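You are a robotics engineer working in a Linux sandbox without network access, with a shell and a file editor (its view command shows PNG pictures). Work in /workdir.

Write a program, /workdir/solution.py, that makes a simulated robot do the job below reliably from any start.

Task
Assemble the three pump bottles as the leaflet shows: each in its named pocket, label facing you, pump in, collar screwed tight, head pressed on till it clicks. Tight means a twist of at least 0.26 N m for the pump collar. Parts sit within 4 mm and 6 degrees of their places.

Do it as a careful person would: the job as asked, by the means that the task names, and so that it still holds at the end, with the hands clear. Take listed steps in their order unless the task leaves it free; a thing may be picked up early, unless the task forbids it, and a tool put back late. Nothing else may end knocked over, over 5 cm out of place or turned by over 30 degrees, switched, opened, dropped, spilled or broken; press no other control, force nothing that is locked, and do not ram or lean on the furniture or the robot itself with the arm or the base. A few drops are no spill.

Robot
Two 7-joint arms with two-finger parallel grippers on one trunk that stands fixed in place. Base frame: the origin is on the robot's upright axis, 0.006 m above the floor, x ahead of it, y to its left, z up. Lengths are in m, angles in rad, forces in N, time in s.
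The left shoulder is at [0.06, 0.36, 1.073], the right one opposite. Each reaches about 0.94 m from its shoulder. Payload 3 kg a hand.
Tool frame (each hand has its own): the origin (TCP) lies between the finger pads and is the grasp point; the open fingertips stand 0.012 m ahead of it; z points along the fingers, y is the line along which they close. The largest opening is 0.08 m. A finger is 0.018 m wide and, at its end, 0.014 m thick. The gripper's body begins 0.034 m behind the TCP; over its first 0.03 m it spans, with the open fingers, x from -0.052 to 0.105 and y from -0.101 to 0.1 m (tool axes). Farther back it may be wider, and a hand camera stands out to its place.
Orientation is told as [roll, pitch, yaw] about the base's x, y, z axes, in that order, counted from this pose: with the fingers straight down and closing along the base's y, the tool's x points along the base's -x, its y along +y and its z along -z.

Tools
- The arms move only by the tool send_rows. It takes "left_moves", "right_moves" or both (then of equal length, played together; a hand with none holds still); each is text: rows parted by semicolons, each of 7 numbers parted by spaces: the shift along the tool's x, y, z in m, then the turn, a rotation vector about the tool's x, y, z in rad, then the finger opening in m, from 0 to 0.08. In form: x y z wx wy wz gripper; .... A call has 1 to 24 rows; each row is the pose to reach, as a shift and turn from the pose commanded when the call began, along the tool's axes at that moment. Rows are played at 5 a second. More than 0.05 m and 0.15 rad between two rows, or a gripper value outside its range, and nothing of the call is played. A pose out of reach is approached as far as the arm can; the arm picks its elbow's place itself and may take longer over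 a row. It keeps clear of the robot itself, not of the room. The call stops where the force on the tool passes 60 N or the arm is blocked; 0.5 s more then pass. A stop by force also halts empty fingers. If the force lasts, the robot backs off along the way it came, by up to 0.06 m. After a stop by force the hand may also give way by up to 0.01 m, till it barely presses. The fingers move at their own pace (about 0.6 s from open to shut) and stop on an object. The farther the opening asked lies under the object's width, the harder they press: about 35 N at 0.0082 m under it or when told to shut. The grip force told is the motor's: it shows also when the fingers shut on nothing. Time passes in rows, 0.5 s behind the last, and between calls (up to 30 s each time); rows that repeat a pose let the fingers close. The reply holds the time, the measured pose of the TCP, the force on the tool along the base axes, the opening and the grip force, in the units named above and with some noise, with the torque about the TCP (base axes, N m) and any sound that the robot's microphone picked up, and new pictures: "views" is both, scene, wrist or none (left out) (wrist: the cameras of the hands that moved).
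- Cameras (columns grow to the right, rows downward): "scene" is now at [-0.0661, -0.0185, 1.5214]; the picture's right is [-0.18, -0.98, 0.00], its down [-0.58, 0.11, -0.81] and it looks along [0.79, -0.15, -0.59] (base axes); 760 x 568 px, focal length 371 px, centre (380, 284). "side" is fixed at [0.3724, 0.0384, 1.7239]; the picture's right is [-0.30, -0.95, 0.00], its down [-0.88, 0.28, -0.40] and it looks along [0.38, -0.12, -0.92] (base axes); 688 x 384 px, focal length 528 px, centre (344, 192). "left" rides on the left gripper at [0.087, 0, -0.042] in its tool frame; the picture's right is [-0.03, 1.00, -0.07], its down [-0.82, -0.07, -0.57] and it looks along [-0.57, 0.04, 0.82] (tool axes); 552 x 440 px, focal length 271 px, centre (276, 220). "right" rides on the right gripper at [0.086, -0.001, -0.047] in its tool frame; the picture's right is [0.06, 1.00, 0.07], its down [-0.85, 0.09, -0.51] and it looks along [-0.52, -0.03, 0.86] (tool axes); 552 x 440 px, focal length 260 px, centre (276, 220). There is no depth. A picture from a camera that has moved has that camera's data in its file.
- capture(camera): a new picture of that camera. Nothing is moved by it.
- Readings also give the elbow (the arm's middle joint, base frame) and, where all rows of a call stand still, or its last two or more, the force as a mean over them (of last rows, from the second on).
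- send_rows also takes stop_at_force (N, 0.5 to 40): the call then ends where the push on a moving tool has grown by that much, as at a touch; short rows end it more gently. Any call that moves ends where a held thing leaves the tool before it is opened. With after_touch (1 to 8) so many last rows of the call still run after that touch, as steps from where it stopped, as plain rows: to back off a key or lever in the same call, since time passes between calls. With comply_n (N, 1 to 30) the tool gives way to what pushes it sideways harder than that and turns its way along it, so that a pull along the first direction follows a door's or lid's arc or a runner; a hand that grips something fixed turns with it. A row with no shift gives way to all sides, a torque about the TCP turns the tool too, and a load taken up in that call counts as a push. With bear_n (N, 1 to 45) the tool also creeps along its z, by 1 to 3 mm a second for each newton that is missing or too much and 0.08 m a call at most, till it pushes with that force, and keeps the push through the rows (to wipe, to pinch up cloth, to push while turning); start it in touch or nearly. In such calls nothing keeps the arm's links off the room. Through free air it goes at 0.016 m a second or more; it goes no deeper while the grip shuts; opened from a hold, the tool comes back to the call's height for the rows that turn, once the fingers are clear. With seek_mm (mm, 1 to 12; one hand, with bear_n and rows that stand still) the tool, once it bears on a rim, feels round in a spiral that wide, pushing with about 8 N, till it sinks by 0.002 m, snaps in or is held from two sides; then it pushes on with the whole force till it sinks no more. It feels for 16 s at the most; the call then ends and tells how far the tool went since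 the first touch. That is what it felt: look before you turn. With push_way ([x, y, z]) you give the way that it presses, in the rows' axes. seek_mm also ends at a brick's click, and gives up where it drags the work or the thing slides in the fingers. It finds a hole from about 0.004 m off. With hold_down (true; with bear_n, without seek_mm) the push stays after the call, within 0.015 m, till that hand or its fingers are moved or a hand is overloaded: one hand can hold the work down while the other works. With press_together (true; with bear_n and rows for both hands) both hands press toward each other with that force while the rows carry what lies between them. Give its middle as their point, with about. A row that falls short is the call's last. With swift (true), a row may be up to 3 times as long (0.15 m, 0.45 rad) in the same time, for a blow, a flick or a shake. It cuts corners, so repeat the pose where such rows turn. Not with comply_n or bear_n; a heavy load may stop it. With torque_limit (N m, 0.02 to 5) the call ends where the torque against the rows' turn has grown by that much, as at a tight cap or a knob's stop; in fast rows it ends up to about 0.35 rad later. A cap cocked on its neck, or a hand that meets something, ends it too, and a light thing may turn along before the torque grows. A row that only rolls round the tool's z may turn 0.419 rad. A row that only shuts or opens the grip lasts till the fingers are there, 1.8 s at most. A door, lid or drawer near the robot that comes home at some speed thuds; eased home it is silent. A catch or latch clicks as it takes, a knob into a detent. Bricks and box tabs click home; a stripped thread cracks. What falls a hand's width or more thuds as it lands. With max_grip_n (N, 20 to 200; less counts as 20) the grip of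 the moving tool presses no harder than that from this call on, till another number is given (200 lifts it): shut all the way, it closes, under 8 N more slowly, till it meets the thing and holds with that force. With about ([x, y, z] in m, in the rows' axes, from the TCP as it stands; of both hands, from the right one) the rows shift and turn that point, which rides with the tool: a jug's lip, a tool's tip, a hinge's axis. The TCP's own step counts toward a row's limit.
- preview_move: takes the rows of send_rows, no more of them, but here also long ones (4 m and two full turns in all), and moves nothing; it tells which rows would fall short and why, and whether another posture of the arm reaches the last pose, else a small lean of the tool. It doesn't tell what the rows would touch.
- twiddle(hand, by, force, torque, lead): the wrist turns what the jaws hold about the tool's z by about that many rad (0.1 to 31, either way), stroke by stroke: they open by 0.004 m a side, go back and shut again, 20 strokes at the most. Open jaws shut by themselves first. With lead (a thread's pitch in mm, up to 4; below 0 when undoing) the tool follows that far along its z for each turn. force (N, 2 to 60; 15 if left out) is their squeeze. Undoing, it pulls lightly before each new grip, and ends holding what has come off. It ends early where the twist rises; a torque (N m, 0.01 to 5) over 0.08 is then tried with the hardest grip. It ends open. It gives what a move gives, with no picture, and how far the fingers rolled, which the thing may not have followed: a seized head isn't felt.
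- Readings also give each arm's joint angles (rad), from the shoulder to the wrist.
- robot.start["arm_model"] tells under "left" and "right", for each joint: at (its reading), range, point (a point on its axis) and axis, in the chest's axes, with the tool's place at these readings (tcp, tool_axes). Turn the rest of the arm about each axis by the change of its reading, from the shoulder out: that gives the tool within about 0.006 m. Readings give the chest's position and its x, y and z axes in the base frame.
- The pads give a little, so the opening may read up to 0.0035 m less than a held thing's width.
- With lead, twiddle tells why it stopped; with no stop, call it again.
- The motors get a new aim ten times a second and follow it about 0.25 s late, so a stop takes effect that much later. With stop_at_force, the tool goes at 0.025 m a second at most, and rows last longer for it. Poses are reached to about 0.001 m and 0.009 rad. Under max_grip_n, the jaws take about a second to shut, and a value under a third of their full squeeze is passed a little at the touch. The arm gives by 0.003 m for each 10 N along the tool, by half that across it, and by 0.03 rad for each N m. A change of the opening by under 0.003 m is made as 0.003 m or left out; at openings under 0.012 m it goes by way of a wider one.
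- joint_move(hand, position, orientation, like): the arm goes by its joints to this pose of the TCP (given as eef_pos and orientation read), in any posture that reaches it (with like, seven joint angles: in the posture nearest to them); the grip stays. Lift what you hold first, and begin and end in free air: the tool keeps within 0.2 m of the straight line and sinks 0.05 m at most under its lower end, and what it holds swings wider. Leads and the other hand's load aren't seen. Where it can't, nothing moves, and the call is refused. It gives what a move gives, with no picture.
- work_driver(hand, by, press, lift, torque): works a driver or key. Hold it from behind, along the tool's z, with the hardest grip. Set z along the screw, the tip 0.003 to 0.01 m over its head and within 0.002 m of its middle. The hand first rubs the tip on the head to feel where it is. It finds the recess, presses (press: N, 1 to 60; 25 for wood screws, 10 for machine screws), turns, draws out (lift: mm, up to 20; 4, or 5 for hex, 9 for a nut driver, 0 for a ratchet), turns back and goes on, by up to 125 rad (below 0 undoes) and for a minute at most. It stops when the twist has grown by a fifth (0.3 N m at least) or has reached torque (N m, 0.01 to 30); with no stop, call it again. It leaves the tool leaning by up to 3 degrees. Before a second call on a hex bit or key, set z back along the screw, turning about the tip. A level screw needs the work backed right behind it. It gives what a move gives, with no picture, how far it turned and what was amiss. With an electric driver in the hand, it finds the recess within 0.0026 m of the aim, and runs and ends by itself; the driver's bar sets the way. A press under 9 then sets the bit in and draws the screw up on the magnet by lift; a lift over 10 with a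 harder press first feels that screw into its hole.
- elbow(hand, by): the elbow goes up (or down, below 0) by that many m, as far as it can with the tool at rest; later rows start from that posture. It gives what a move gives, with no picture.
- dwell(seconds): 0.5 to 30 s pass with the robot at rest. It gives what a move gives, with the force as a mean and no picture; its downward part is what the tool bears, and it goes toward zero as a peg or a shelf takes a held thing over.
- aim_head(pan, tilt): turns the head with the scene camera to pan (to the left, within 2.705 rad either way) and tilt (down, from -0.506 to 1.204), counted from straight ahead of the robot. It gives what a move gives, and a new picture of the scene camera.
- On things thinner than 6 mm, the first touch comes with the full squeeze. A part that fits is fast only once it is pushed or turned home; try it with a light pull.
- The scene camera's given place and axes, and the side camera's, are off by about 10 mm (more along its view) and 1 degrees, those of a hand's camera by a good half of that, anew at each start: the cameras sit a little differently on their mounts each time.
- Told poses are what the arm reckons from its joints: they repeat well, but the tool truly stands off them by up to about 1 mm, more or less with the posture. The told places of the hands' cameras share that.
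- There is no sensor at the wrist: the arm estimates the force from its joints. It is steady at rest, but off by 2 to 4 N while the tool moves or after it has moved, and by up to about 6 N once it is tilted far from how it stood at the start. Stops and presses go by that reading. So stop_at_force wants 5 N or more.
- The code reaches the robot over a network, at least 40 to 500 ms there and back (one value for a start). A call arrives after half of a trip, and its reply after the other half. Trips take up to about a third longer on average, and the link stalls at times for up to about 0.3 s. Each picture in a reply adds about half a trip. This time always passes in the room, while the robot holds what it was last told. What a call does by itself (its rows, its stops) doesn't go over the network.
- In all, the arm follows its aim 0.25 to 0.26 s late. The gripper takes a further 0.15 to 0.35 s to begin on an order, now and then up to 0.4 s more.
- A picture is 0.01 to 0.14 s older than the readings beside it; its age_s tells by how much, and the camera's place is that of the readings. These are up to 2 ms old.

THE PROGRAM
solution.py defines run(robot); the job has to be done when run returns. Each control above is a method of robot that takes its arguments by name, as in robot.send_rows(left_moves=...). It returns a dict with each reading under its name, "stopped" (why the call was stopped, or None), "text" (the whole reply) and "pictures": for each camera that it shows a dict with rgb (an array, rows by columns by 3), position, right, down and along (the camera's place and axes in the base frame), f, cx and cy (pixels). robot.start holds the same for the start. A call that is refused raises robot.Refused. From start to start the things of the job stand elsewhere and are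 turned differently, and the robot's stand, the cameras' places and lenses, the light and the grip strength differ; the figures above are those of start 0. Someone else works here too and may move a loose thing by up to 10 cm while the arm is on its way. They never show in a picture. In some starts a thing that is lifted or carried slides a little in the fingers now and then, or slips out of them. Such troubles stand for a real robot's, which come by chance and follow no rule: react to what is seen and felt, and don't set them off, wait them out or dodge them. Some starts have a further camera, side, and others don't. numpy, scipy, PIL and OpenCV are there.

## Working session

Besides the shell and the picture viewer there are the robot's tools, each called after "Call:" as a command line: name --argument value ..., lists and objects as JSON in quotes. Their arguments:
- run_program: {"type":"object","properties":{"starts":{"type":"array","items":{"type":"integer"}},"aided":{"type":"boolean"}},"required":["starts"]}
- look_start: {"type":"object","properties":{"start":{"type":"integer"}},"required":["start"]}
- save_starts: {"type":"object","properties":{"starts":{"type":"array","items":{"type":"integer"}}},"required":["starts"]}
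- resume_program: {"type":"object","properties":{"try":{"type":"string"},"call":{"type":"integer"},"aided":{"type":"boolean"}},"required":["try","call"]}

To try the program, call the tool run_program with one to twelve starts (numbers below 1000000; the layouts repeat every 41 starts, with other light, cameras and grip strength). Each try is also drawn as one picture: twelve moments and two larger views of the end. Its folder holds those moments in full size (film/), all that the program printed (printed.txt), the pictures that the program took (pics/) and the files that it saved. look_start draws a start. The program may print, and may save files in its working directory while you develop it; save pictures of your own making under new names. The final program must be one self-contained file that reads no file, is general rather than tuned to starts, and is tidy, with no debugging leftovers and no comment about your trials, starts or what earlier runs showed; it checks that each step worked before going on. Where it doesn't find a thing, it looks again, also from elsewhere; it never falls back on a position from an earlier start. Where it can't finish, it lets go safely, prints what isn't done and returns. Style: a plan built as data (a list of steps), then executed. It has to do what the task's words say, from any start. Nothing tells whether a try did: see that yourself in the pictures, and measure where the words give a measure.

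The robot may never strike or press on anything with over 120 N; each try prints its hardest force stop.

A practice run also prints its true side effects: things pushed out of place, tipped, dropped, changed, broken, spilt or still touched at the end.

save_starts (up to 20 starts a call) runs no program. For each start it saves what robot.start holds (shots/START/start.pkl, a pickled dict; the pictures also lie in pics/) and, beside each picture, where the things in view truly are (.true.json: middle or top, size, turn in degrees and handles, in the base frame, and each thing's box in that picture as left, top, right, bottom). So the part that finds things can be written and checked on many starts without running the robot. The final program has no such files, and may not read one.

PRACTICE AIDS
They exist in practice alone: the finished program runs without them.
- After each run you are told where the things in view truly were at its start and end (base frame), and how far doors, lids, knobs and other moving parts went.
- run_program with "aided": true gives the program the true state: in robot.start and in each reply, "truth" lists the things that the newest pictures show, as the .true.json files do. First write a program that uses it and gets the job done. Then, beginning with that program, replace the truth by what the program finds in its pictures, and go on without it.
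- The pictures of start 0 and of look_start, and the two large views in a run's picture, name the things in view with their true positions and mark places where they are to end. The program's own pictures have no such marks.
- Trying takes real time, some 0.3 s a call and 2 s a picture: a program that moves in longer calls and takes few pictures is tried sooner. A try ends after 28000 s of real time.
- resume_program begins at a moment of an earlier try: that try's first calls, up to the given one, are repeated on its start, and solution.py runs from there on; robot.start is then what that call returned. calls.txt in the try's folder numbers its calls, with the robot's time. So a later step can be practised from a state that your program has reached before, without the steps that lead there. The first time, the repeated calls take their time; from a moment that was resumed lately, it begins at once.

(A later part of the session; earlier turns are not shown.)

Call:
run_program --starts '[252,253,254,255,256,257,258,259,260,261,262,263]'

```text
start 252: the program ran to its end; ended at 1196 s after 625 calls; force stops 0; side effects: none; picture: runs/042_start252/film.png
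truly, at the start (base frame, m): stone bottle holder middle [0.763, 0.184, 0.765], turned 27.0 degrees; brown shampoo bottle middle [0.757, 0.542, 0.809], turned 29.0 degrees; pump with dip tube middle [0.742, 0.015, 0.829], turned -65.0 degrees; green conditioner bottle middle [0.665, 0.524, 0.809], turned 78.0 degrees; pump with dip tube middle [0.769, -0.053, 0.829], turned 30.0 degrees; blue body wash bottle middle [0.704, 0.615, 0.809], turned 154.0 degrees; pump with dip tube middle [0.796, -0.121, 0.829], turned 133.0 degrees; pump collar middle [0.677, 0.008, 0.761], turned -83.0 degrees; pump head middle [0.636, -0.009, 0.763], turned 65.0 degrees; pump collar middle [0.72, -0.083, 0.761], turned -78.0 degrees; pump head middle [0.628, -0.104, 0.763], turned 159.0 degrees; pump collar middle [0.748, -0.131, 0.761], turned 106.0 degrees; pump head middle [0.69, -0.175, 0.763], turned -19.0 degrees; pump tray middle [0.71, -0.077, 0.806], turned -68.0 degrees
truly, at the end (base frame, m): stone bottle holder middle [0.593, 0.185, 0.765], turned -87.0 degrees; brown shampoo bottle middle [0.589, 0.267, 0.814], turned -87.0 degrees; pump with dip tube middle [0.589, 0.267, 0.835], turned -71.0 degrees; green conditioner bottle middle [0.593, 0.185, 0.814], turned -88.0 degrees; pump with dip tube middle [0.593, 0.185, 0.835], turned 45.0 degrees; blue body wash bottle middle [0.597, 0.103, 0.814], turned -87.0 degrees; pump with dip tube middle [0.597, 0.103, 0.835], turned 175.0 degrees; pump collar middle [0.597, 0.103, 0.867], turned 177.0 degrees; pump head middle [0.58, 0.184, 0.908], turned -86.0 degrees; pump collar middle [0.589, 0.267, 0.867], turned 170.0 degrees; pump head middle [0.585, 0.102, 0.908], turned -87.0 degrees; pump collar middle [0.593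, 0.185, 0.867], turned -6.0 degrees; pump head middle [0.576, 0.266, 0.908], turned -87.0 degrees
Trying to stand the right bottle in its pocket: the label does not face the front.
The three bottles are assembled.
clock 1196.2 calls 625 cpu 95

start 253: the program ran to its end; ended at 879 s after 513 calls; force stops 0; side effects: none; picture: runs/042_start253/film.png
truly, at the start (base frame, m): stone bottle holder middle [0.817, 0.133, 0.75], turned 87.0 degrees; brown shampoo bottle middle [0.731, 0.455, 0.798], turned -34.0 degrees; pump with dip tube middle [0.832, -0.102, 0.821], turned 150.0 degrees; green conditioner bottle middle [0.641, 0.398, 0.798], turned -1.0 degrees; pump with dip tube middle [0.822, -0.181, 0.821], turned 145.0 degrees; blue body wash bottle middle [0.612, 0.543, 0.798], turned -111.0 degrees; pump with dip tube middle [0.812, -0.26, 0.821], turned 119.0 degrees; pump collar middle [0.745, -0.087, 0.746], turned 49.0 degrees; pump head middle [0.675, -0.084, 0.748], turned -177.0 degrees; pump collar middle [0.731, -0.15, 0.746], turned -78.0 degrees; pump head middle [0.665, -0.153, 0.748], turned 149.0 degrees; pump collar middle [0.734, -0.274, 0.746], turned 60.0 degrees; pump head middle [0.664, -0.231, 0.748], turned 13.0 degrees; pump tray middle [0.753, -0.172, 0.795], turned -97.0 degrees; bottle tray middle [0.683, 0.464, 0.739], turned -82.0 degrees
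truly, at the end (base frame, m): stone bottle holder middle [0.632, 0.145, 0.75], turned -87.0 degrees; brown shampoo bottle middle [0.627, 0.234, 0.804], turned -87.0 degrees; pump with dip tube middle [0.638, 0.056, 0.827], turned 178.0 degrees; green conditioner bottle middle [0.632, 0.144, 0.804], turned -88.0 degrees; pump with dip tube middle [0.627, 0.234, 0.827], turned -168.0 degrees; blue body wash bottle middle [0.638, 0.056, 0.804], turned -87.0 degrees; pump with dip tube middle [0.632, 0.144, 0.827], turned 157.0 degrees; pump collar middle [0.632, 0.144, 0.862], turned 52.0 degrees; pump head middle [0.619, 0.143, 0.906], turned -86.0 degrees; pump collar middle [0.627, 0.234, 0.862], turned -112.0 degrees; pump head middle [0.625, 0.055, 0.906], turned -86.0 degrees; pump collar middle [0.638, 0.056, 0.862], turned 3.0 degrees; pump head middle [0.613, 0.233, 0.906], turned -88.0 degrees
The three bottles are assembled.
clock 878.5 calls 513 cpu 95

start 254: the program ran to its end; ended at 794 s after 494 calls; force stops 0; side effects: none; picture: runs/042_start254/film.png
truly, at the start (base frame, m): stone bottle holder middle [0.779, 0.084, 0.76], turned 166.0 degrees; brown shampoo bottle middle [0.701, 0.414, 0.806], turned -15.0 degrees; pump with dip tube middle [0.781, -0.173, 0.828], turned -179.0 degrees; green conditioner bottle middle [0.637, 0.31, 0.806], turned 102.0 degrees; pump with dip tube middle [0.787, -0.25, 0.828], turned 41.0 degrees; blue body wash bottle middle [0.632, 0.48, 0.806], turned 131.0 degrees; pump with dip tube middle [0.793, -0.327, 0.828], turned 142.0 degrees; pump collar middle [0.712, -0.156, 0.755], turned 76.0 degrees; pump head middle [0.64, -0.178, 0.758], turned 83.0 degrees; pump collar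 middle [0.712, -0.243, 0.755], turned -117.0 degrees; pump head middle [0.633, -0.242, 0.758], turned 110.0 degrees; pump collar middle [0.73, -0.322, 0.755], turned -68.0 degrees; pump head middle [0.672, -0.323, 0.758], turned -145.0 degrees; pump tray middle [0.72, -0.255, 0.803], turned -85.0 degrees; bottle tray middle [0.675, 0.397, 0.75], turned -89.0 degrees
truly, at the end (base frame, m): stone bottle holder middle [0.614, 0.088, 0.76], turned -93.0 degrees; brown shampoo bottle middle [0.618, 0.175, 0.811], turned -93.0 degrees; pump with dip tube middle [0.614, 0.088, 0.834], turned -149.0 degrees; green conditioner bottle middle [0.614, 0.088, 0.811], turned -93.0 degrees; pump with dip tube middle [0.618, 0.174, 0.834], turned 76.0 degrees; blue body wash bottle middle [0.61, 0.001, 0.811], turned -93.0 degrees; pump with dip tube middle [0.61, 0.001, 0.834], turned 156.0 degrees; pump collar middle [0.61, 0.001, 0.867], turned 135.0 degrees; pump head middle [0.605, 0.175, 0.91], turned -92.0 degrees; pump collar middle [0.618, 0.175, 0.867], turned -98.0 degrees; pump head middle [0.597, 0.002, 0.91], turned -94.0 degrees; pump collar middle [0.614, 0.088, 0.867], turned -44.0 degrees; pump head middle [0.601, 0.089, 0.91], turned -94.0 degrees; bottle tray middle [0.675, 0.397, 0.75], turned -89.0 degrees
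The three bottles are assembled.
clock 794.1 calls 494 cpu 80

start 255: the program ran to its end; ended at 1005 s after 532 calls; force stops 0; side effects: none; picture: runs/042_start255/film.png
truly, at the start (base frame, m): stone bottle holder middle [0.792, -0.038, 0.765], turned 174.0 degrees; brown shampoo bottle middle [0.651, 0.277, 0.808], turned -156.0 degrees; pump with dip tube middle [0.789, -0.192, 0.827], turned 111.0 degrees; green conditioner bottle middle [0.718, 0.352, 0.808], turned -116.0 degrees; pump with dip tube middle [0.804, -0.26, 0.827], turned -158.0 degrees; blue body wash bottle middle [0.633, 0.438, 0.808], turned 62.0 degrees; pump with dip tube middle [0.82, -0.329, 0.827], turned 166.0 degrees; pump collar middle [0.723, -0.223, 0.761], turned -166.0 degrees; pump head middle [0.654, -0.217, 0.763], turned -100.0 degrees; pump collar middle [0.744, -0.284, 0.761], turned 44.0 degrees; pump head middle [0.664, -0.295, 0.763], turned 12.0 degrees; pump collar middle [0.747, -0.347, 0.761], turned -69.0 degrees; pump head middle [0.677, -0.361, 0.763], turned -29.0 degrees; pump tray middle [0.745, -0.274, 0.805], turned -77.0 degrees; bottle tray middle [0.686, 0.367, 0.757], turned -88.0 degrees
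truly, at the end (base frame, m): stone bottle holder middle [0.653, 0.027, 0.765], turned -90.0 degrees; brown shampoo bottle middle [0.653, 0.106, 0.812], turned -90.0 degrees; pump with dip tube middle [0.652, 0.027, 0.833], turned 118.0 degrees; green conditioner bottle middle [0.652, 0.027, 0.812], turned -90.0 degrees; pump with dip tube middle [0.653, 0.106, 0.833], turned -112.0 degrees; blue body wash bottle middle [0.652, -0.052, 0.812], turned -90.0 degrees; pump with dip tube middle [0.652, -0.052, 0.833], turned -156.0 degrees; pump collar middle [0.652, 0.027, 0.863], turned -165.0 degrees; pump head middle [0.641, 0.106, 0.902], turned -90.0 degrees; pump collar middle [0.652, -0.052, 0.863], turned 64.0 degrees; pump head middle [0.661, -0.289, 0.763], turned 9.0 degrees; pump collar middle [0.653, 0.106, 0.863], turned -46.0 degrees; pump head middle [0.738, -0.35, 0.762], turned -169.0 degrees; bottle tray middle [0.686, 0.367, 0.757], turned -88.0 degrees
Trying to put the middle head on: the second head does not click onto the stem and is taken anew.
Trying to put the middle head on: the fingers did not close on the second head.
Trying to put the middle head on: the second head does not click onto the stem and is taken anew.
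Trying to put the middle head on: the second head does not sit in its place.
Trying to put the middle head on: the second head does not meet the stem.
Not done: put the middle head on; press the middle head home; point the middle spout to the front; put the right head on; press the right head home; point the right spout to the front; check the finished set.
clock 1005.2 calls 532 cpu 97

start 256: the program ran to its end; ended at 821 s after 485 calls; force stops 0; side effects: none; picture: runs/042_start256/film.png
truly, at the start (base frame, m): stone bottle holder middle [0.665, 0.071, 0.76], turned -88.0 degrees; brown shampoo bottle middle [0.725, 0.337, 0.802], turned 135.0 degrees; pump with dip tube middle [0.81, -0.182, 0.821], turned 155.0 degrees; green conditioner bottle middle [0.67, 0.518, 0.802], turned -103.0 degrees; pump with dip tube middle [0.821, -0.25, 0.821], turned -150.0 degrees; blue body wash bottle middle [0.756, 0.435, 0.802], turned -44.0 degrees; pump with dip tube middle [0.833, -0.319, 0.821], turned 88.0 degrees; pump collar middle [0.733, -0.189, 0.756], turned 31.0 degrees; pump head middle [0.687, -0.2, 0.758], turned 142.0 degrees; pump collar middle [0.751, -0.242, 0.756], turned -25.0 degrees; pump head middle [0.701, -0.28, 0.758], turned -172.0 degrees; pump collar middle [0.765, -0.345, 0.756], turned 0.0 degrees; pump head middle [0.693, -0.338, 0.758], turned -63.0 degrees; pump tray middle [0.762, -0.26, 0.799], turned -80.0 degrees; bottle tray middle [0.738, 0.431, 0.751], turned -76.0 degrees
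truly, at the end (base frame, m): stone bottle holder middle [0.664, 0.03, 0.76], turned -92.0 degrees; brown shampoo bottle middle [0.668, 0.108, 0.806], turned -92.0 degrees; pump with dip tube middle [0.664, 0.03, 0.827], turned 163.0 degrees; green conditioner bottle middle [0.664, 0.03, 0.806], turned -93.0 degrees; pump with dip tube middle [0.668, 0.109, 0.827], turned -123.0 degrees; blue body wash bottle middle [0.662, -0.048, 0.806], turned -92.0 degrees; pump with dip tube middle [0.662, -0.048, 0.827], turned 116.0 degrees; pump collar middle [0.668, 0.108, 0.857], turned 87.0 degrees; pump head middle [0.65, -0.047, 0.895], turned -93.0 degrees; pump collar middle [0.664, 0.03, 0.857], turned -3.0 degrees; pump head middle [0.652, 0.031, 0.895], turned -93.0 degrees; pump collar middle [0.662, -0.048, 0.857], turned -50.0 degrees; pump head middle [0.656, 0.109, 0.895], turned -94.0 degrees
The three bottles are assembled.
clock 821.0 calls 485 cpu 92

start 257: the program ran to its end; ended at 868 s after 535 calls; force stops 0; side effects: none; picture: runs/042_start257/film.png
truly, at the start (base frame, m): stone bottle holder middle [0.84, 0.136, 0.751], turned 175.0 degrees; brown shampoo bottle middle [0.718, 0.484, 0.799], turned 71.0 degrees; pump with dip tube middle [0.824, -0.097, 0.822], turned 47.0 degrees; green conditioner bottle middle [0.766, 0.338, 0.799], turned -101.0 degrees; pump with dip tube middle [0.819, -0.177, 0.822], turned -83.0 degrees; blue body wash bottle middle [0.852, 0.401, 0.799], turned 62.0 degrees; pump with dip tube middle [0.814, -0.256, 0.822], turned -4.0 degrees; pump collar middle [0.763, -0.091, 0.746], turned -55.0 degrees; pump head middle [0.669, -0.066, 0.749], turned -76.0 degrees; pump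 collar middle [0.752, -0.152, 0.746], turned -86.0 degrees; pump head middle [0.681, -0.154, 0.749], turned -86.0 degrees; pump collar middle [0.747, -0.275, 0.746], turned -52.0 degrees; pump head middle [0.675, -0.274, 0.749], turned 65.0 degrees; pump tray middle [0.75, -0.172, 0.796], turned -94.0 degrees; bottle tray middle [0.791, 0.416, 0.74], turned -86.0 degrees
truly, at the end (base frame, m): stone bottle holder middle [0.681, 0.12, 0.751], turned -93.0 degrees; brown shampoo bottle middle [0.687, 0.209, 0.805], turned -94.0 degrees; pump with dip tube middle [0.677, 0.031, 0.828], turned 68.0 degrees; green conditioner bottle middle [0.682, 0.119, 0.805], turned -93.0 degrees; pump with dip tube middle [0.687, 0.209, 0.828], turned -48.0 degrees; blue body wash bottle middle [0.676, 0.031, 0.805], turned -94.0 degrees; pump with dip tube middle [0.682, 0.12, 0.828], turned 58.0 degrees; pump collar middle [0.676, 0.031, 0.863], turned -104.0 degrees; pump head middle [0.663, 0.032, 0.907], turned -95.0 degrees; pump collar middle [0.682, 0.119, 0.863], turned -114.0 degrees; pump head middle [0.673, 0.21, 0.907], turned -93.0 degrees; pump collar middle [0.687, 0.209, 0.863], turned -131.0 degrees; pump head middle [0.669, 0.121, 0.907], turned -94.0 degrees
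The three bottles are assembled.
clock 867.8 calls 535 cpu 100

start 258: the program ran to its end; ended at 1079 s after 649 calls; force stops 2, the hardest at 70 N; side effects: pump tray r hangs over the edge; picture: runs/042_start258/film.png
truly, at the start (base frame, m): stone bottle holder middle [0.727, 0.028, 0.767], turned 158.0 degrees; brown shampoo bottle middle [0.751, 0.363, 0.813], turned -38.0 degrees; pump with dip tube middle [0.771, -0.159, 0.834], turned 161.0 degrees; green conditioner bottle middle [0.657, 0.418, 0.813], turned 140.0 degrees; pump with dip tube middle [0.762, -0.235, 0.834], turned -33.0 degrees; blue body wash bottle middle [0.662, 0.303, 0.813], turned 41.0 degrees; pump with dip tube middle [0.752, -0.312, 0.834], turned -47.0 degrees; pump collar middle [0.705, -0.139, 0.762], turned -70.0 degrees; pump head middle [0.607, -0.149, 0.765], turned -44.0 degrees; pump collar middle [0.704, -0.225, 0.762], turned 139.0 degrees; pump head middle [0.607, -0.227, 0.765], turned 144.0 degrees; pump collar middle [0.678, -0.287, 0.762], turned 27.0 degrees; pump head middle [0.596, -0.309, 0.765], turned 64.0 degrees; pump tray middle [0.696, -0.227, 0.81], turned -97.0 degrees; bottle tray middle [0.711, 0.347, 0.756], turned -93.0 degrees
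truly, at the end (base frame, m): stone bottle holder middle [0.627, -0.183, 0.767], turned 143.0 degrees; brown shampoo bottle middle [0.697, -0.235, 0.818], turned 143.0 degrees; pump with dip tube middle [0.627, -0.183, 0.84], turned 71.0 degrees; green conditioner bottle middle [0.627, -0.183, 0.818], turned 143.0 degrees; pump with dip tube middle [0.697, -0.234, 0.84], turned -117.0 degrees; blue body wash bottle middle [0.559, -0.131, 0.818], turned 143.0 degrees; pump with dip tube middle [0.559, -0.131, 0.84], turned -148.0 degrees; pump collar middle [0.559, -0.131, 0.874], turned 68.0 degrees; pump head middle [0.598, -0.371, 0.765], turned -37.0 degrees; pump collar middle [0.627, -0.183, 0.874], turned -73.0 degrees; pump head middle [0.604, -0.447, 0.765], turned 150.0 degrees; pump collar middle [0.697, -0.235, 0.874], turned 154.0 degrees; pump head middle [0.602, -0.527, 0.765], turned 68.0 degrees; pump tray middle [0.693, -0.44, 0.81], turned -92.0 degrees
Trying to lay the middle collar on: the fingers did not close on the third collar.
Trying to lay the right collar on: no hand can bring the third collar to its place.
Trying to put the left head on: the left hand did not get to its place (stopped in row 18 (left hand): the force on the tool passed its limit at 62 N (the readings are from after the stop); the commanded pose is now the measured one).
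Trying to put the left head on: the left hand did not get to its place (stopped in row 4 (left hand): the force on the tool passed its limit at 70 N (the readings are from after the stop); the commanded pose is now the measured one).
Trying to put the left head on: the holder is not to be found.
Trying to put the left head on: the holder is not to be found.
Trying to put the left head on: the holder is not to be found.
Not done: put the left head on; press the left head home; point the left spout to the front; put the middle head on; press the middle head home; point the middle spout to the front; put the right head on; press the right head home; point the right spout to the front; check the finished set.
clock 1079.3 calls 649 cpu 267

start 259: the program ran to its end; ended at 939 s after 551 calls; force stops 0; side effects: none; picture: runs/042_start259/film.png
truly, at the start (base frame, m): stone bottle holder middle [0.792, 0.095, 0.752], turned -58.0 degrees; brown shampoo bottle middle [0.729, 0.331, 0.798], turned -98.0 degrees; pump with dip tube middle [0.726, -0.154, 0.819], turned 40.0 degrees; green conditioner bottle middle [0.734, 0.504, 0.798], turned -87.0 degrees; pump with dip tube middle [0.718, -0.229, 0.819], turned 39.0 degrees; blue body wash bottle middle [0.794, 0.446, 0.798], turned -74.0 degrees; pump with dip tube middle [0.71, -0.305, 0.819], turned 20.0 degrees; pump collar middle [0.674, -0.141, 0.748], turned -78.0 degrees; pump head middle [0.594, -0.167, 0.75], turned 81.0 degrees; pump collar middle [0.665, -0.222, 0.748], turned 57.0 degrees; pump head middle [0.567, -0.223, 0.75], turned -107.0 degrees; pump collar middle [0.65, -0.288, 0.748], turned 75.0 degrees; pump head middle [0.566, -0.303, 0.75], turned -91.0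 degrees; pump tray middle [0.652, -0.222, 0.795], turned -96.0 degrees; bottle tray middle [0.755, 0.431, 0.742], turned -88.0 degrees
truly, at the end (base frame, m): stone bottle holder middle [0.603, 0.091, 0.752], turned -90.0 degrees; brown shampoo bottle middle [0.603, 0.176, 0.803], turned -91.0 degrees; pump with dip tube middle [0.603, 0.091, 0.825], turned 69.0 degrees; green conditioner bottle middle [0.603, 0.091, 0.803], turned -91.0 degrees; pump with dip tube middle [0.603, 0.175, 0.825], turned 92.0 degrees; blue body wash bottle middle [0.603, 0.005, 0.803], turned -91.0 degrees; pump with dip tube middle [0.603, 0.005, 0.825], turned 45.0 degrees; pump collar middle [0.603, 0.005, 0.858], turned -161.0 degrees; pump head middle [0.59, 0.004, 0.9], turned -89.0 degrees; pump collar middle [0.603, 0.091, 0.858], turned -24.0 degrees; pump head middle [0.591, 0.091, 0.9], turned -90.0 degrees; pump collar middle [0.603, 0.176, 0.858], turned 12.0 degrees; pump head middle [0.59, 0.175, 0.9], turned -90.0 degrees
The three bottles are assembled.
clock 938.9 calls 551 cpu 96

start 260: the program ran to its end; ended at 766 s after 410 calls; force stops 0; side effects: none; picture: runs/042_start260/film.png
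truly, at the start (base frame, m): stone bottle holder middle [0.782, 0.123, 0.764], turned 152.0 degrees; brown shampoo bottle middle [0.768, 0.413, 0.808], turned -58.0 degrees; pump with dip tube middle [0.702, -0.159, 0.829], turned -135.0 degrees; green conditioner bottle middle [0.763, 0.515, 0.808], turned -128.0 degrees; pump with dip tube middle [0.695, -0.233, 0.829], turned 97.0 degrees; blue body wash bottle middle [0.671, 0.439, 0.808], turned -174.0 degrees; pump with dip tube middle [0.688, -0.307, 0.829], turned 168.0 degrees; pump collar middle [0.648, -0.149, 0.76], turned -128.0 degrees; pump head middle [0.571, -0.136, 0.762], turned -76.0 degrees; pump collar middle [0.607, -0.23, 0.76], turned 102.0 degrees; pump head middle [0.554, -0.201, 0.762], turned -131.0 degrees; pump collar middle [0.635, -0.281, 0.76], turned 122.0 degrees; pump head middle [0.546, -0.283, 0.762], turned 43.0 degrees; pump tray middle [0.631, -0.227, 0.806], turned -95.0 degrees
truly, at the end (base frame, m): stone bottle holder middle [0.614, 0.097, 0.764], turned -92.0 degrees; brown shampoo bottle middle [0.617, 0.181, 0.814], turned -92.0 degrees; pump with dip tube middle [0.612, 0.015, 0.835], turned -135.0 degrees; green conditioner bottle middle [0.614, 0.097, 0.814], turned -92.0 degrees; pump with dip tube middle [0.617, 0.18, 0.835], turned 154.0 degrees; blue body wash bottle middle [0.612, 0.015, 0.814], turned -92.0 degrees; pump with dip tube middle [0.614, 0.097, 0.835], turned -143.0 degrees; pump collar middle [0.612, 0.015, 0.867], turned -50.0 degrees; pump head middle [0.601, 0.097, 0.908], turned -93.0 degrees; pump collar middle [0.617, 0.181, 0.867], turned -96.0 degrees; pump head middle [0.604, 0.18, 0.908], turned -92.0 degrees; pump collar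 middle [0.614, 0.097, 0.867], turned -83.0 degrees; pump head middle [0.599, 0.015, 0.908], turned -91.0 degrees; pump tray middle [0.631, -0.228, 0.806], turned -96.0 degrees
The three bottles are assembled.
clock 765.7 calls 410 cpu 99

start 261: the program ran to its end; ended at 1086 s after 568 calls; force stops 0; side effects: none; picture: runs/042_start261/film.png
truly, at the start (base frame, m): stone bottle holder middle [0.777, -0.041, 0.767], turned -174.0 degrees; brown shampoo bottle middle [0.758, 0.227, 0.811], turned 116.0 degrees; pump with dip tube middle [0.752, -0.181, 0.83], turned -140.0 degrees; green conditioner bottle middle [0.816, 0.362, 0.811], turned 59.0 degrees; pump with dip tube middle [0.765, -0.252, 0.83], turned -116.0 degrees; blue body wash bottle middle [0.711, 0.42, 0.811], turned 151.0 degrees; pump with dip tube middle [0.777, -0.322, 0.83], turned -65.0 degrees; pump collar middle [0.688, -0.173, 0.763], turned 6.0 degrees; pump head middle [0.641, -0.18, 0.765], turned -134.0 degrees; pump collar middle [0.711, -0.259, 0.763], turned 46.0 degrees; pump head middle [0.627, -0.25, 0.765], turned -111.0 degrees; pump collar middle [0.702, -0.313, 0.763], turned -46.0 degrees; pump head middle [0.627, -0.332, 0.765], turned -169.0 degrees; pump tray middle [0.703, -0.262, 0.807], turned -80.0 degrees; bottle tray middle [0.765, 0.338, 0.759], turned -75.0 degrees
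truly, at the end (base frame, m): stone bottle holder middle [0.633, 0.026, 0.767], turned -94.0 degrees; brown shampoo bottle middle [0.638, 0.106, 0.815], turned -94.0 degrees; pump with dip tube middle [0.633, 0.026, 0.836], turned -112.0 degrees; green conditioner bottle middle [0.633, 0.027, 0.815], turned -94.0 degrees; pump with dip tube middle [0.638, 0.106, 0.836], turned -80.0 degrees; blue body wash bottle middle [0.628, -0.053, 0.815], turned -94.0 degrees; pump with dip tube middle [0.628, -0.053, 0.836], turned -46.0 degrees; pump collar middle [0.628, -0.053, 0.867], turned -49.0 degrees; pump head middle [0.621, 0.027, 0.907], turned -91.0 degrees; pump collar middle [0.633, 0.027, 0.867], turned -21.0 degrees; pump head middle [0.625, 0.107, 0.907], turned -93.0 degrees; pump collar middle [0.638, 0.106, 0.867], turned -150.0 degrees; pump head middle [0.616, -0.053, 0.907], turned -92.0 degrees
The three bottles are assembled.
clock 1086.1 calls 568 cpu 79

start 262: the program ran to its end; ended at 892 s after 528 calls; force stops 0; side effects: pump caddy hangs over the edge; picture: runs/042_start262/film.png
truly, at the start (base frame, m): stone bottle holder middle [0.804, 0.108, 0.757], turned -138.0 degrees; brown shampoo bottle middle [0.801, 0.445, 0.802], turned -150.0 degrees; pump with dip tube middle [0.816, -0.152, 0.823], turned 116.0 degrees; green conditioner bottle middle [0.681, 0.462, 0.802], turned 175.0 degrees; pump with dip tube middle [0.796, -0.224, 0.823], turned 42.0 degrees; blue body wash bottle middle [0.738, 0.346, 0.802], turned 50.0 degrees; pump with dip tube middle [0.777, -0.296, 0.823], turned -23.0 degrees; pump collar middle [0.739, -0.124, 0.752], turned -67.0 degrees; pump head middle [0.658, -0.128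, 0.755], turned -14.0 degrees; pump collar middle [0.717, -0.224, 0.752], turned -153.0 degrees; pump head middle [0.68, -0.187, 0.755], turned -9.0 degrees; pump collar middle [0.712, -0.279, 0.752], turned -143.0 degrees; pump head middle [0.653, -0.284, 0.755], turned 79.0 degrees; bottle tray middle [0.763, 0.411, 0.747], turned -78.0 degrees; pump tray middle [0.734, -0.207, 0.799], turned -105.0 degrees
truly, at the end (base frame, m): stone bottle holder middle [0.617, 0.015, 0.757], turned 152.0 degrees; brown shampoo bottle middle [0.692, -0.024, 0.807], turned 151.0 degrees; pump with dip tube middle [0.543, 0.053, 0.829], turned 38.0 degrees; green conditioner bottle middle [0.618, 0.015, 0.807], turned 151.0 degrees; pump with dip tube middle [0.692, -0.024, 0.829], turned -16.0 degrees; blue body wash bottle middle [0.543, 0.054, 0.807], turned 151.0 degrees; pump with dip tube middle [0.617, 0.015, 0.829], turned -97.0 degrees; pump collar middle [0.692, -0.024, 0.861], turned 167.0 degrees; pump head middle [0.648, -0.152, 0.755], turned -11.0 degrees; pump collar middle [0.618, 0.015, 0.861], turned 96.0 degrees; pump head middle [0.673, -0.212, 0.755], turned -11.0 degrees; pump collar middle [0.543, 0.054, 0.861], turned 107.0 degrees; pump head middle [0.651, -0.308, 0.755], turned 81.0 degrees
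Trying to put the right pump in: the third pump does not go home.
Trying to put the left head on: there is no clear way for the right hand.
Trying to put the left head on: there is no clear way for the right hand.
Trying to put the left head on: there is no clear way for the right hand.
Trying to put the left head on: there is no clear way for the right hand.
Trying to put the left head on: there is no clear way for the right hand.
Not done: put the left head on; press the left head home; point the left spout to the front; put the middle head on; press the middle head home; point the middle spout to the front; put the right head on; press the right head home; point the right spout to the front; check the finished set.
clock 891.9 calls 528 cpu 194

start 263: the program ran to its end; ended at 870 s after 550 calls; force stops 5, the hardest at 90 N; side effects: pump tray r hangs over the edge; picture: runs/042_start263/film.png
truly, at the start (base frame, m): stone bottle holder middle [0.791, 0.058, 0.751], turned 19.0 degrees; brown shampoo bottle middle [0.69, 0.295, 0.793], turned 68.0 degrees; pump with dip tube middle [0.706, -0.123, 0.813], turned 105.0 degrees; green conditioner bottle middle [0.715, 0.458, 0.793], turned 116.0 degrees; pump with dip tube middle [0.705, -0.194, 0.813], turned -172.0 degrees; blue body wash bottle middle [0.817, 0.368, 0.793], turned -155.0 degrees; pump with dip tube middle [0.704, -0.264, 0.813], turned 18.0 degrees; pump collar middle [0.639, -0.13, 0.747], turned 11.0 degrees; pump head middle [0.576, -0.103, 0.749], turned 90.0 degrees; pump collar middle [0.621, -0.181, 0.747], turned -45.0 degrees; pump head middle [0.569, -0.189, 0.749], turned -150.0 degrees; pump collar middle [0.65, -0.255, 0.747], turned 164.0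 degrees; pump head middle [0.57, -0.249, 0.749], turned 122.0 degrees; pump tray middle [0.644, -0.193, 0.79], turned -91.0 degrees
truly, at the end (base frame, m): stone bottle holder middle [0.567, -0.228, 0.751], turned -92.0 degrees; brown shampoo bottle middle [0.575, -0.158, 0.814], turned -170.0 degrees; pump with dip tube middle [0.567, -0.231, 0.819], turned 107.0 degrees; green conditioner bottle middle [0.567, -0.23, 0.799], turned -92.0 degrees; pump with dip tube middle [0.578, -0.172, 0.828], turned 167.0 degrees; blue body wash bottle middle [0.565, -0.306, 0.798], turned -92.0 degrees; pump with dip tube middle [0.565, -0.306, 0.818], turned 45.0 degrees; pump collar middle [0.566, -0.233, 0.85], turned -81.0 degrees; pump head middle [0.555, -0.377, 0.749], turned 105.0 degrees; pump collar middle [0.582, -0.194, 0.849], turned 114.0 degrees; pump head middle [0.587, -0.212, 0.886], turned -157.0 degrees; pump collar middle [0.565, -0.306, 0.849], turned 50.0 degrees; pump head middle [0.577, -0.523, 0.749], turned 138.0 degrees; pump tray middle [0.643, -0.473, 0.79], turned -78.0 degrees
Trying to put the left head on: the third head does not click onto the stem and is taken anew.
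Trying to put the left head on: the left hand did not get to its place (stopped in row 13 (left hand): the force on the tool passed its limit at 71 N (the readings are from after the stop); the commanded pose is now the measured one).
Trying to put the left head on: the left hand did not get to its place (stopped in row 4 (left hand): the force on the tool passed its limit at 60 N (the readings are from after the stop); the commanded pose is now the measured one).
Trying to put the left head on: the left hand did not get to its place (stopped in row 5 (left hand): the force on the tool passed its limit at 80 N (the readings are from after the stop); the commanded pose is now the measured one).
Trying to put the left head on: the left hand did not get to its place (stopped in row 5 (left hand): the force on the tool passed its limit at 73 N (the readings are from after the stop); the commanded pose is now the measured one).
Not done: put the left head on; press the left head home; point the left spout to the front; put the middle head on; press the middle head home; point the middle spout to the front; put the right head on; press the right head home; point the right spout to the front; check the finished set.
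clock 869.6 calls 550 cpu 91
```

```bash
cd /workdir && ls && ls dev src && wc -l src/*.py && cat tr.sh t2.sh resume.sh build.sh && ls -d */042* 2>/dev/null
```

```text
build.sh
dev
pics
resume.sh
runs
shots
solution.py
src
start0
t2.sh
tr.sh
view
dev:
a1.py
at.py
b1.py
b2.py
b3.py
base.py
c1.py
c2.py
c3.py
c4.py
c5.py
c6.py
c7.py
collect.py
dry.py
dryb.py
e22.py
e23.py
e24.py
e25.py
e26.py
e27.py
e28.py
e29.py
ed.py
el.py
el2.py
fb.py
fs.py
fs2.py
gap.py
h1.py
h2.py
h3.py
hh.py
hy.py
ih.py
lib.py
maps.py
mont.py
mover.py
mv.py
p1.py
p2.py
p3.py
pic.py
pk.py
q1.py
q2.py
q2x.py
q3.py
q4.py
q5.py
rp.py
sc.py
st.py
stats.py
stats2.py
sv.py
t1.py
t2.py
t3.py
t4.py
t5.py
t6.py
te.py
trace.py
ts.py
v1.py
v2.py
v3.py
v4.py
v5.py
v6.py
v7.py
v8.py
v9.py
wall.py
x1.py

src:
10_geometry.py
15_shapes.py
16_parts.py
20_arm.py
30_vision.py
40_bench.py
50_plan.py
60_hands.py
70_job.py
  110 src/10_geometry.py
  148 src/15_shapes.py
   45 src/16_parts.py
  225 src/20_arm.py
  213 src/30_vision.py
  287 src/40_bench.py
  309 src/50_plan.py
  221 src/60_hands.py
  313 src/70_job.py
 1871 total
#!/bin/bash
# tr.sh start step [nsteps] [all]
d=$(ls -d /workdir/runs/*_start$1 2>/dev/null| tail -1); [ -d /workdir/runs/$1 ] && d=/workdir/runs/$1
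F="travel\|park\|PIC\|\.move\|release\|plan \|\.roll"; [ -n "$4" ] && F="zzz"
sed -n "/== STEP $2 /,/== STEP $(($2+${3:-1})) /p" $d/trace.txt | sed 's/the [a-z]* tool went since the first touch//; s/stopped in row [0-9]* ([a-z]* hand)//; s/; the commanded pose.*//; s/, / /g; s/  */ /g; s/ [0-9.]*s$//' | awk '/PIC/{p=$1} /^ (spot|inhand)/{$0=p $0} {print}' | grep -v "$F" | cut -c1-210
#!/bin/bash
# t2.sh start pattern before after [nth]
d=$(ls -d /workdir/runs/*_start$1 2>/dev/null| tail -1); [ -d /workdir/runs/$1 ] && d=/workdir/runs/$1
n=$(grep -n -E "$2" $d/trace.txt | sed -n "${5:-1}p" | cut -d: -f1)
sed -n "$((n-$3)),$((n+$4))p" $d/trace.txt | sed -E 's/the [a-z]* tool went since the first touch//; s/stopped in row ([0-9]*) \([a-z]* hand\)/row \1/; s/; the commanded pose.*//; s/,//g; s/  +/ /g; s/ [0-9.]*s$//; s/^([0-9]+) [0-9.]+ ([lr]) [a-z_]*\./\1 \2 /; s/(\[| |-)0\./\1./g' | cut -c1-190
#!/bin/bash
# resume.sh rundir from to
cd /workdir; ./build.sh; python - "$@" >> solution.py <<'PY'
import sys,zlib,base64
d,a,b=sys.argv[1:4]
print('_STATE=%r\n_FROM=%s;_TO=%s'%(base64.b64encode(zlib.compress(open(f'runs/{d}/state_{int(a):02d}.pkl','rb').read(),9)),a,b))
PY
grep "== STEP $2 " runs/$1/trace.txt; wc -c solution.py
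#!/bin/bash
cd /workdir; cat src/*.py > solution.py; [ "$1" = final ] || cat dev/trace.py >> solution.py; python -c "import solution"
runs/042_start252
runs/042_start253
runs/042_start254
runs/042_start255
runs/042_start256
runs/042_start257
runs/042_start258
runs/042_start259
runs/042_start260
runs/042_start261
runs/042_start262
runs/042_start263
```

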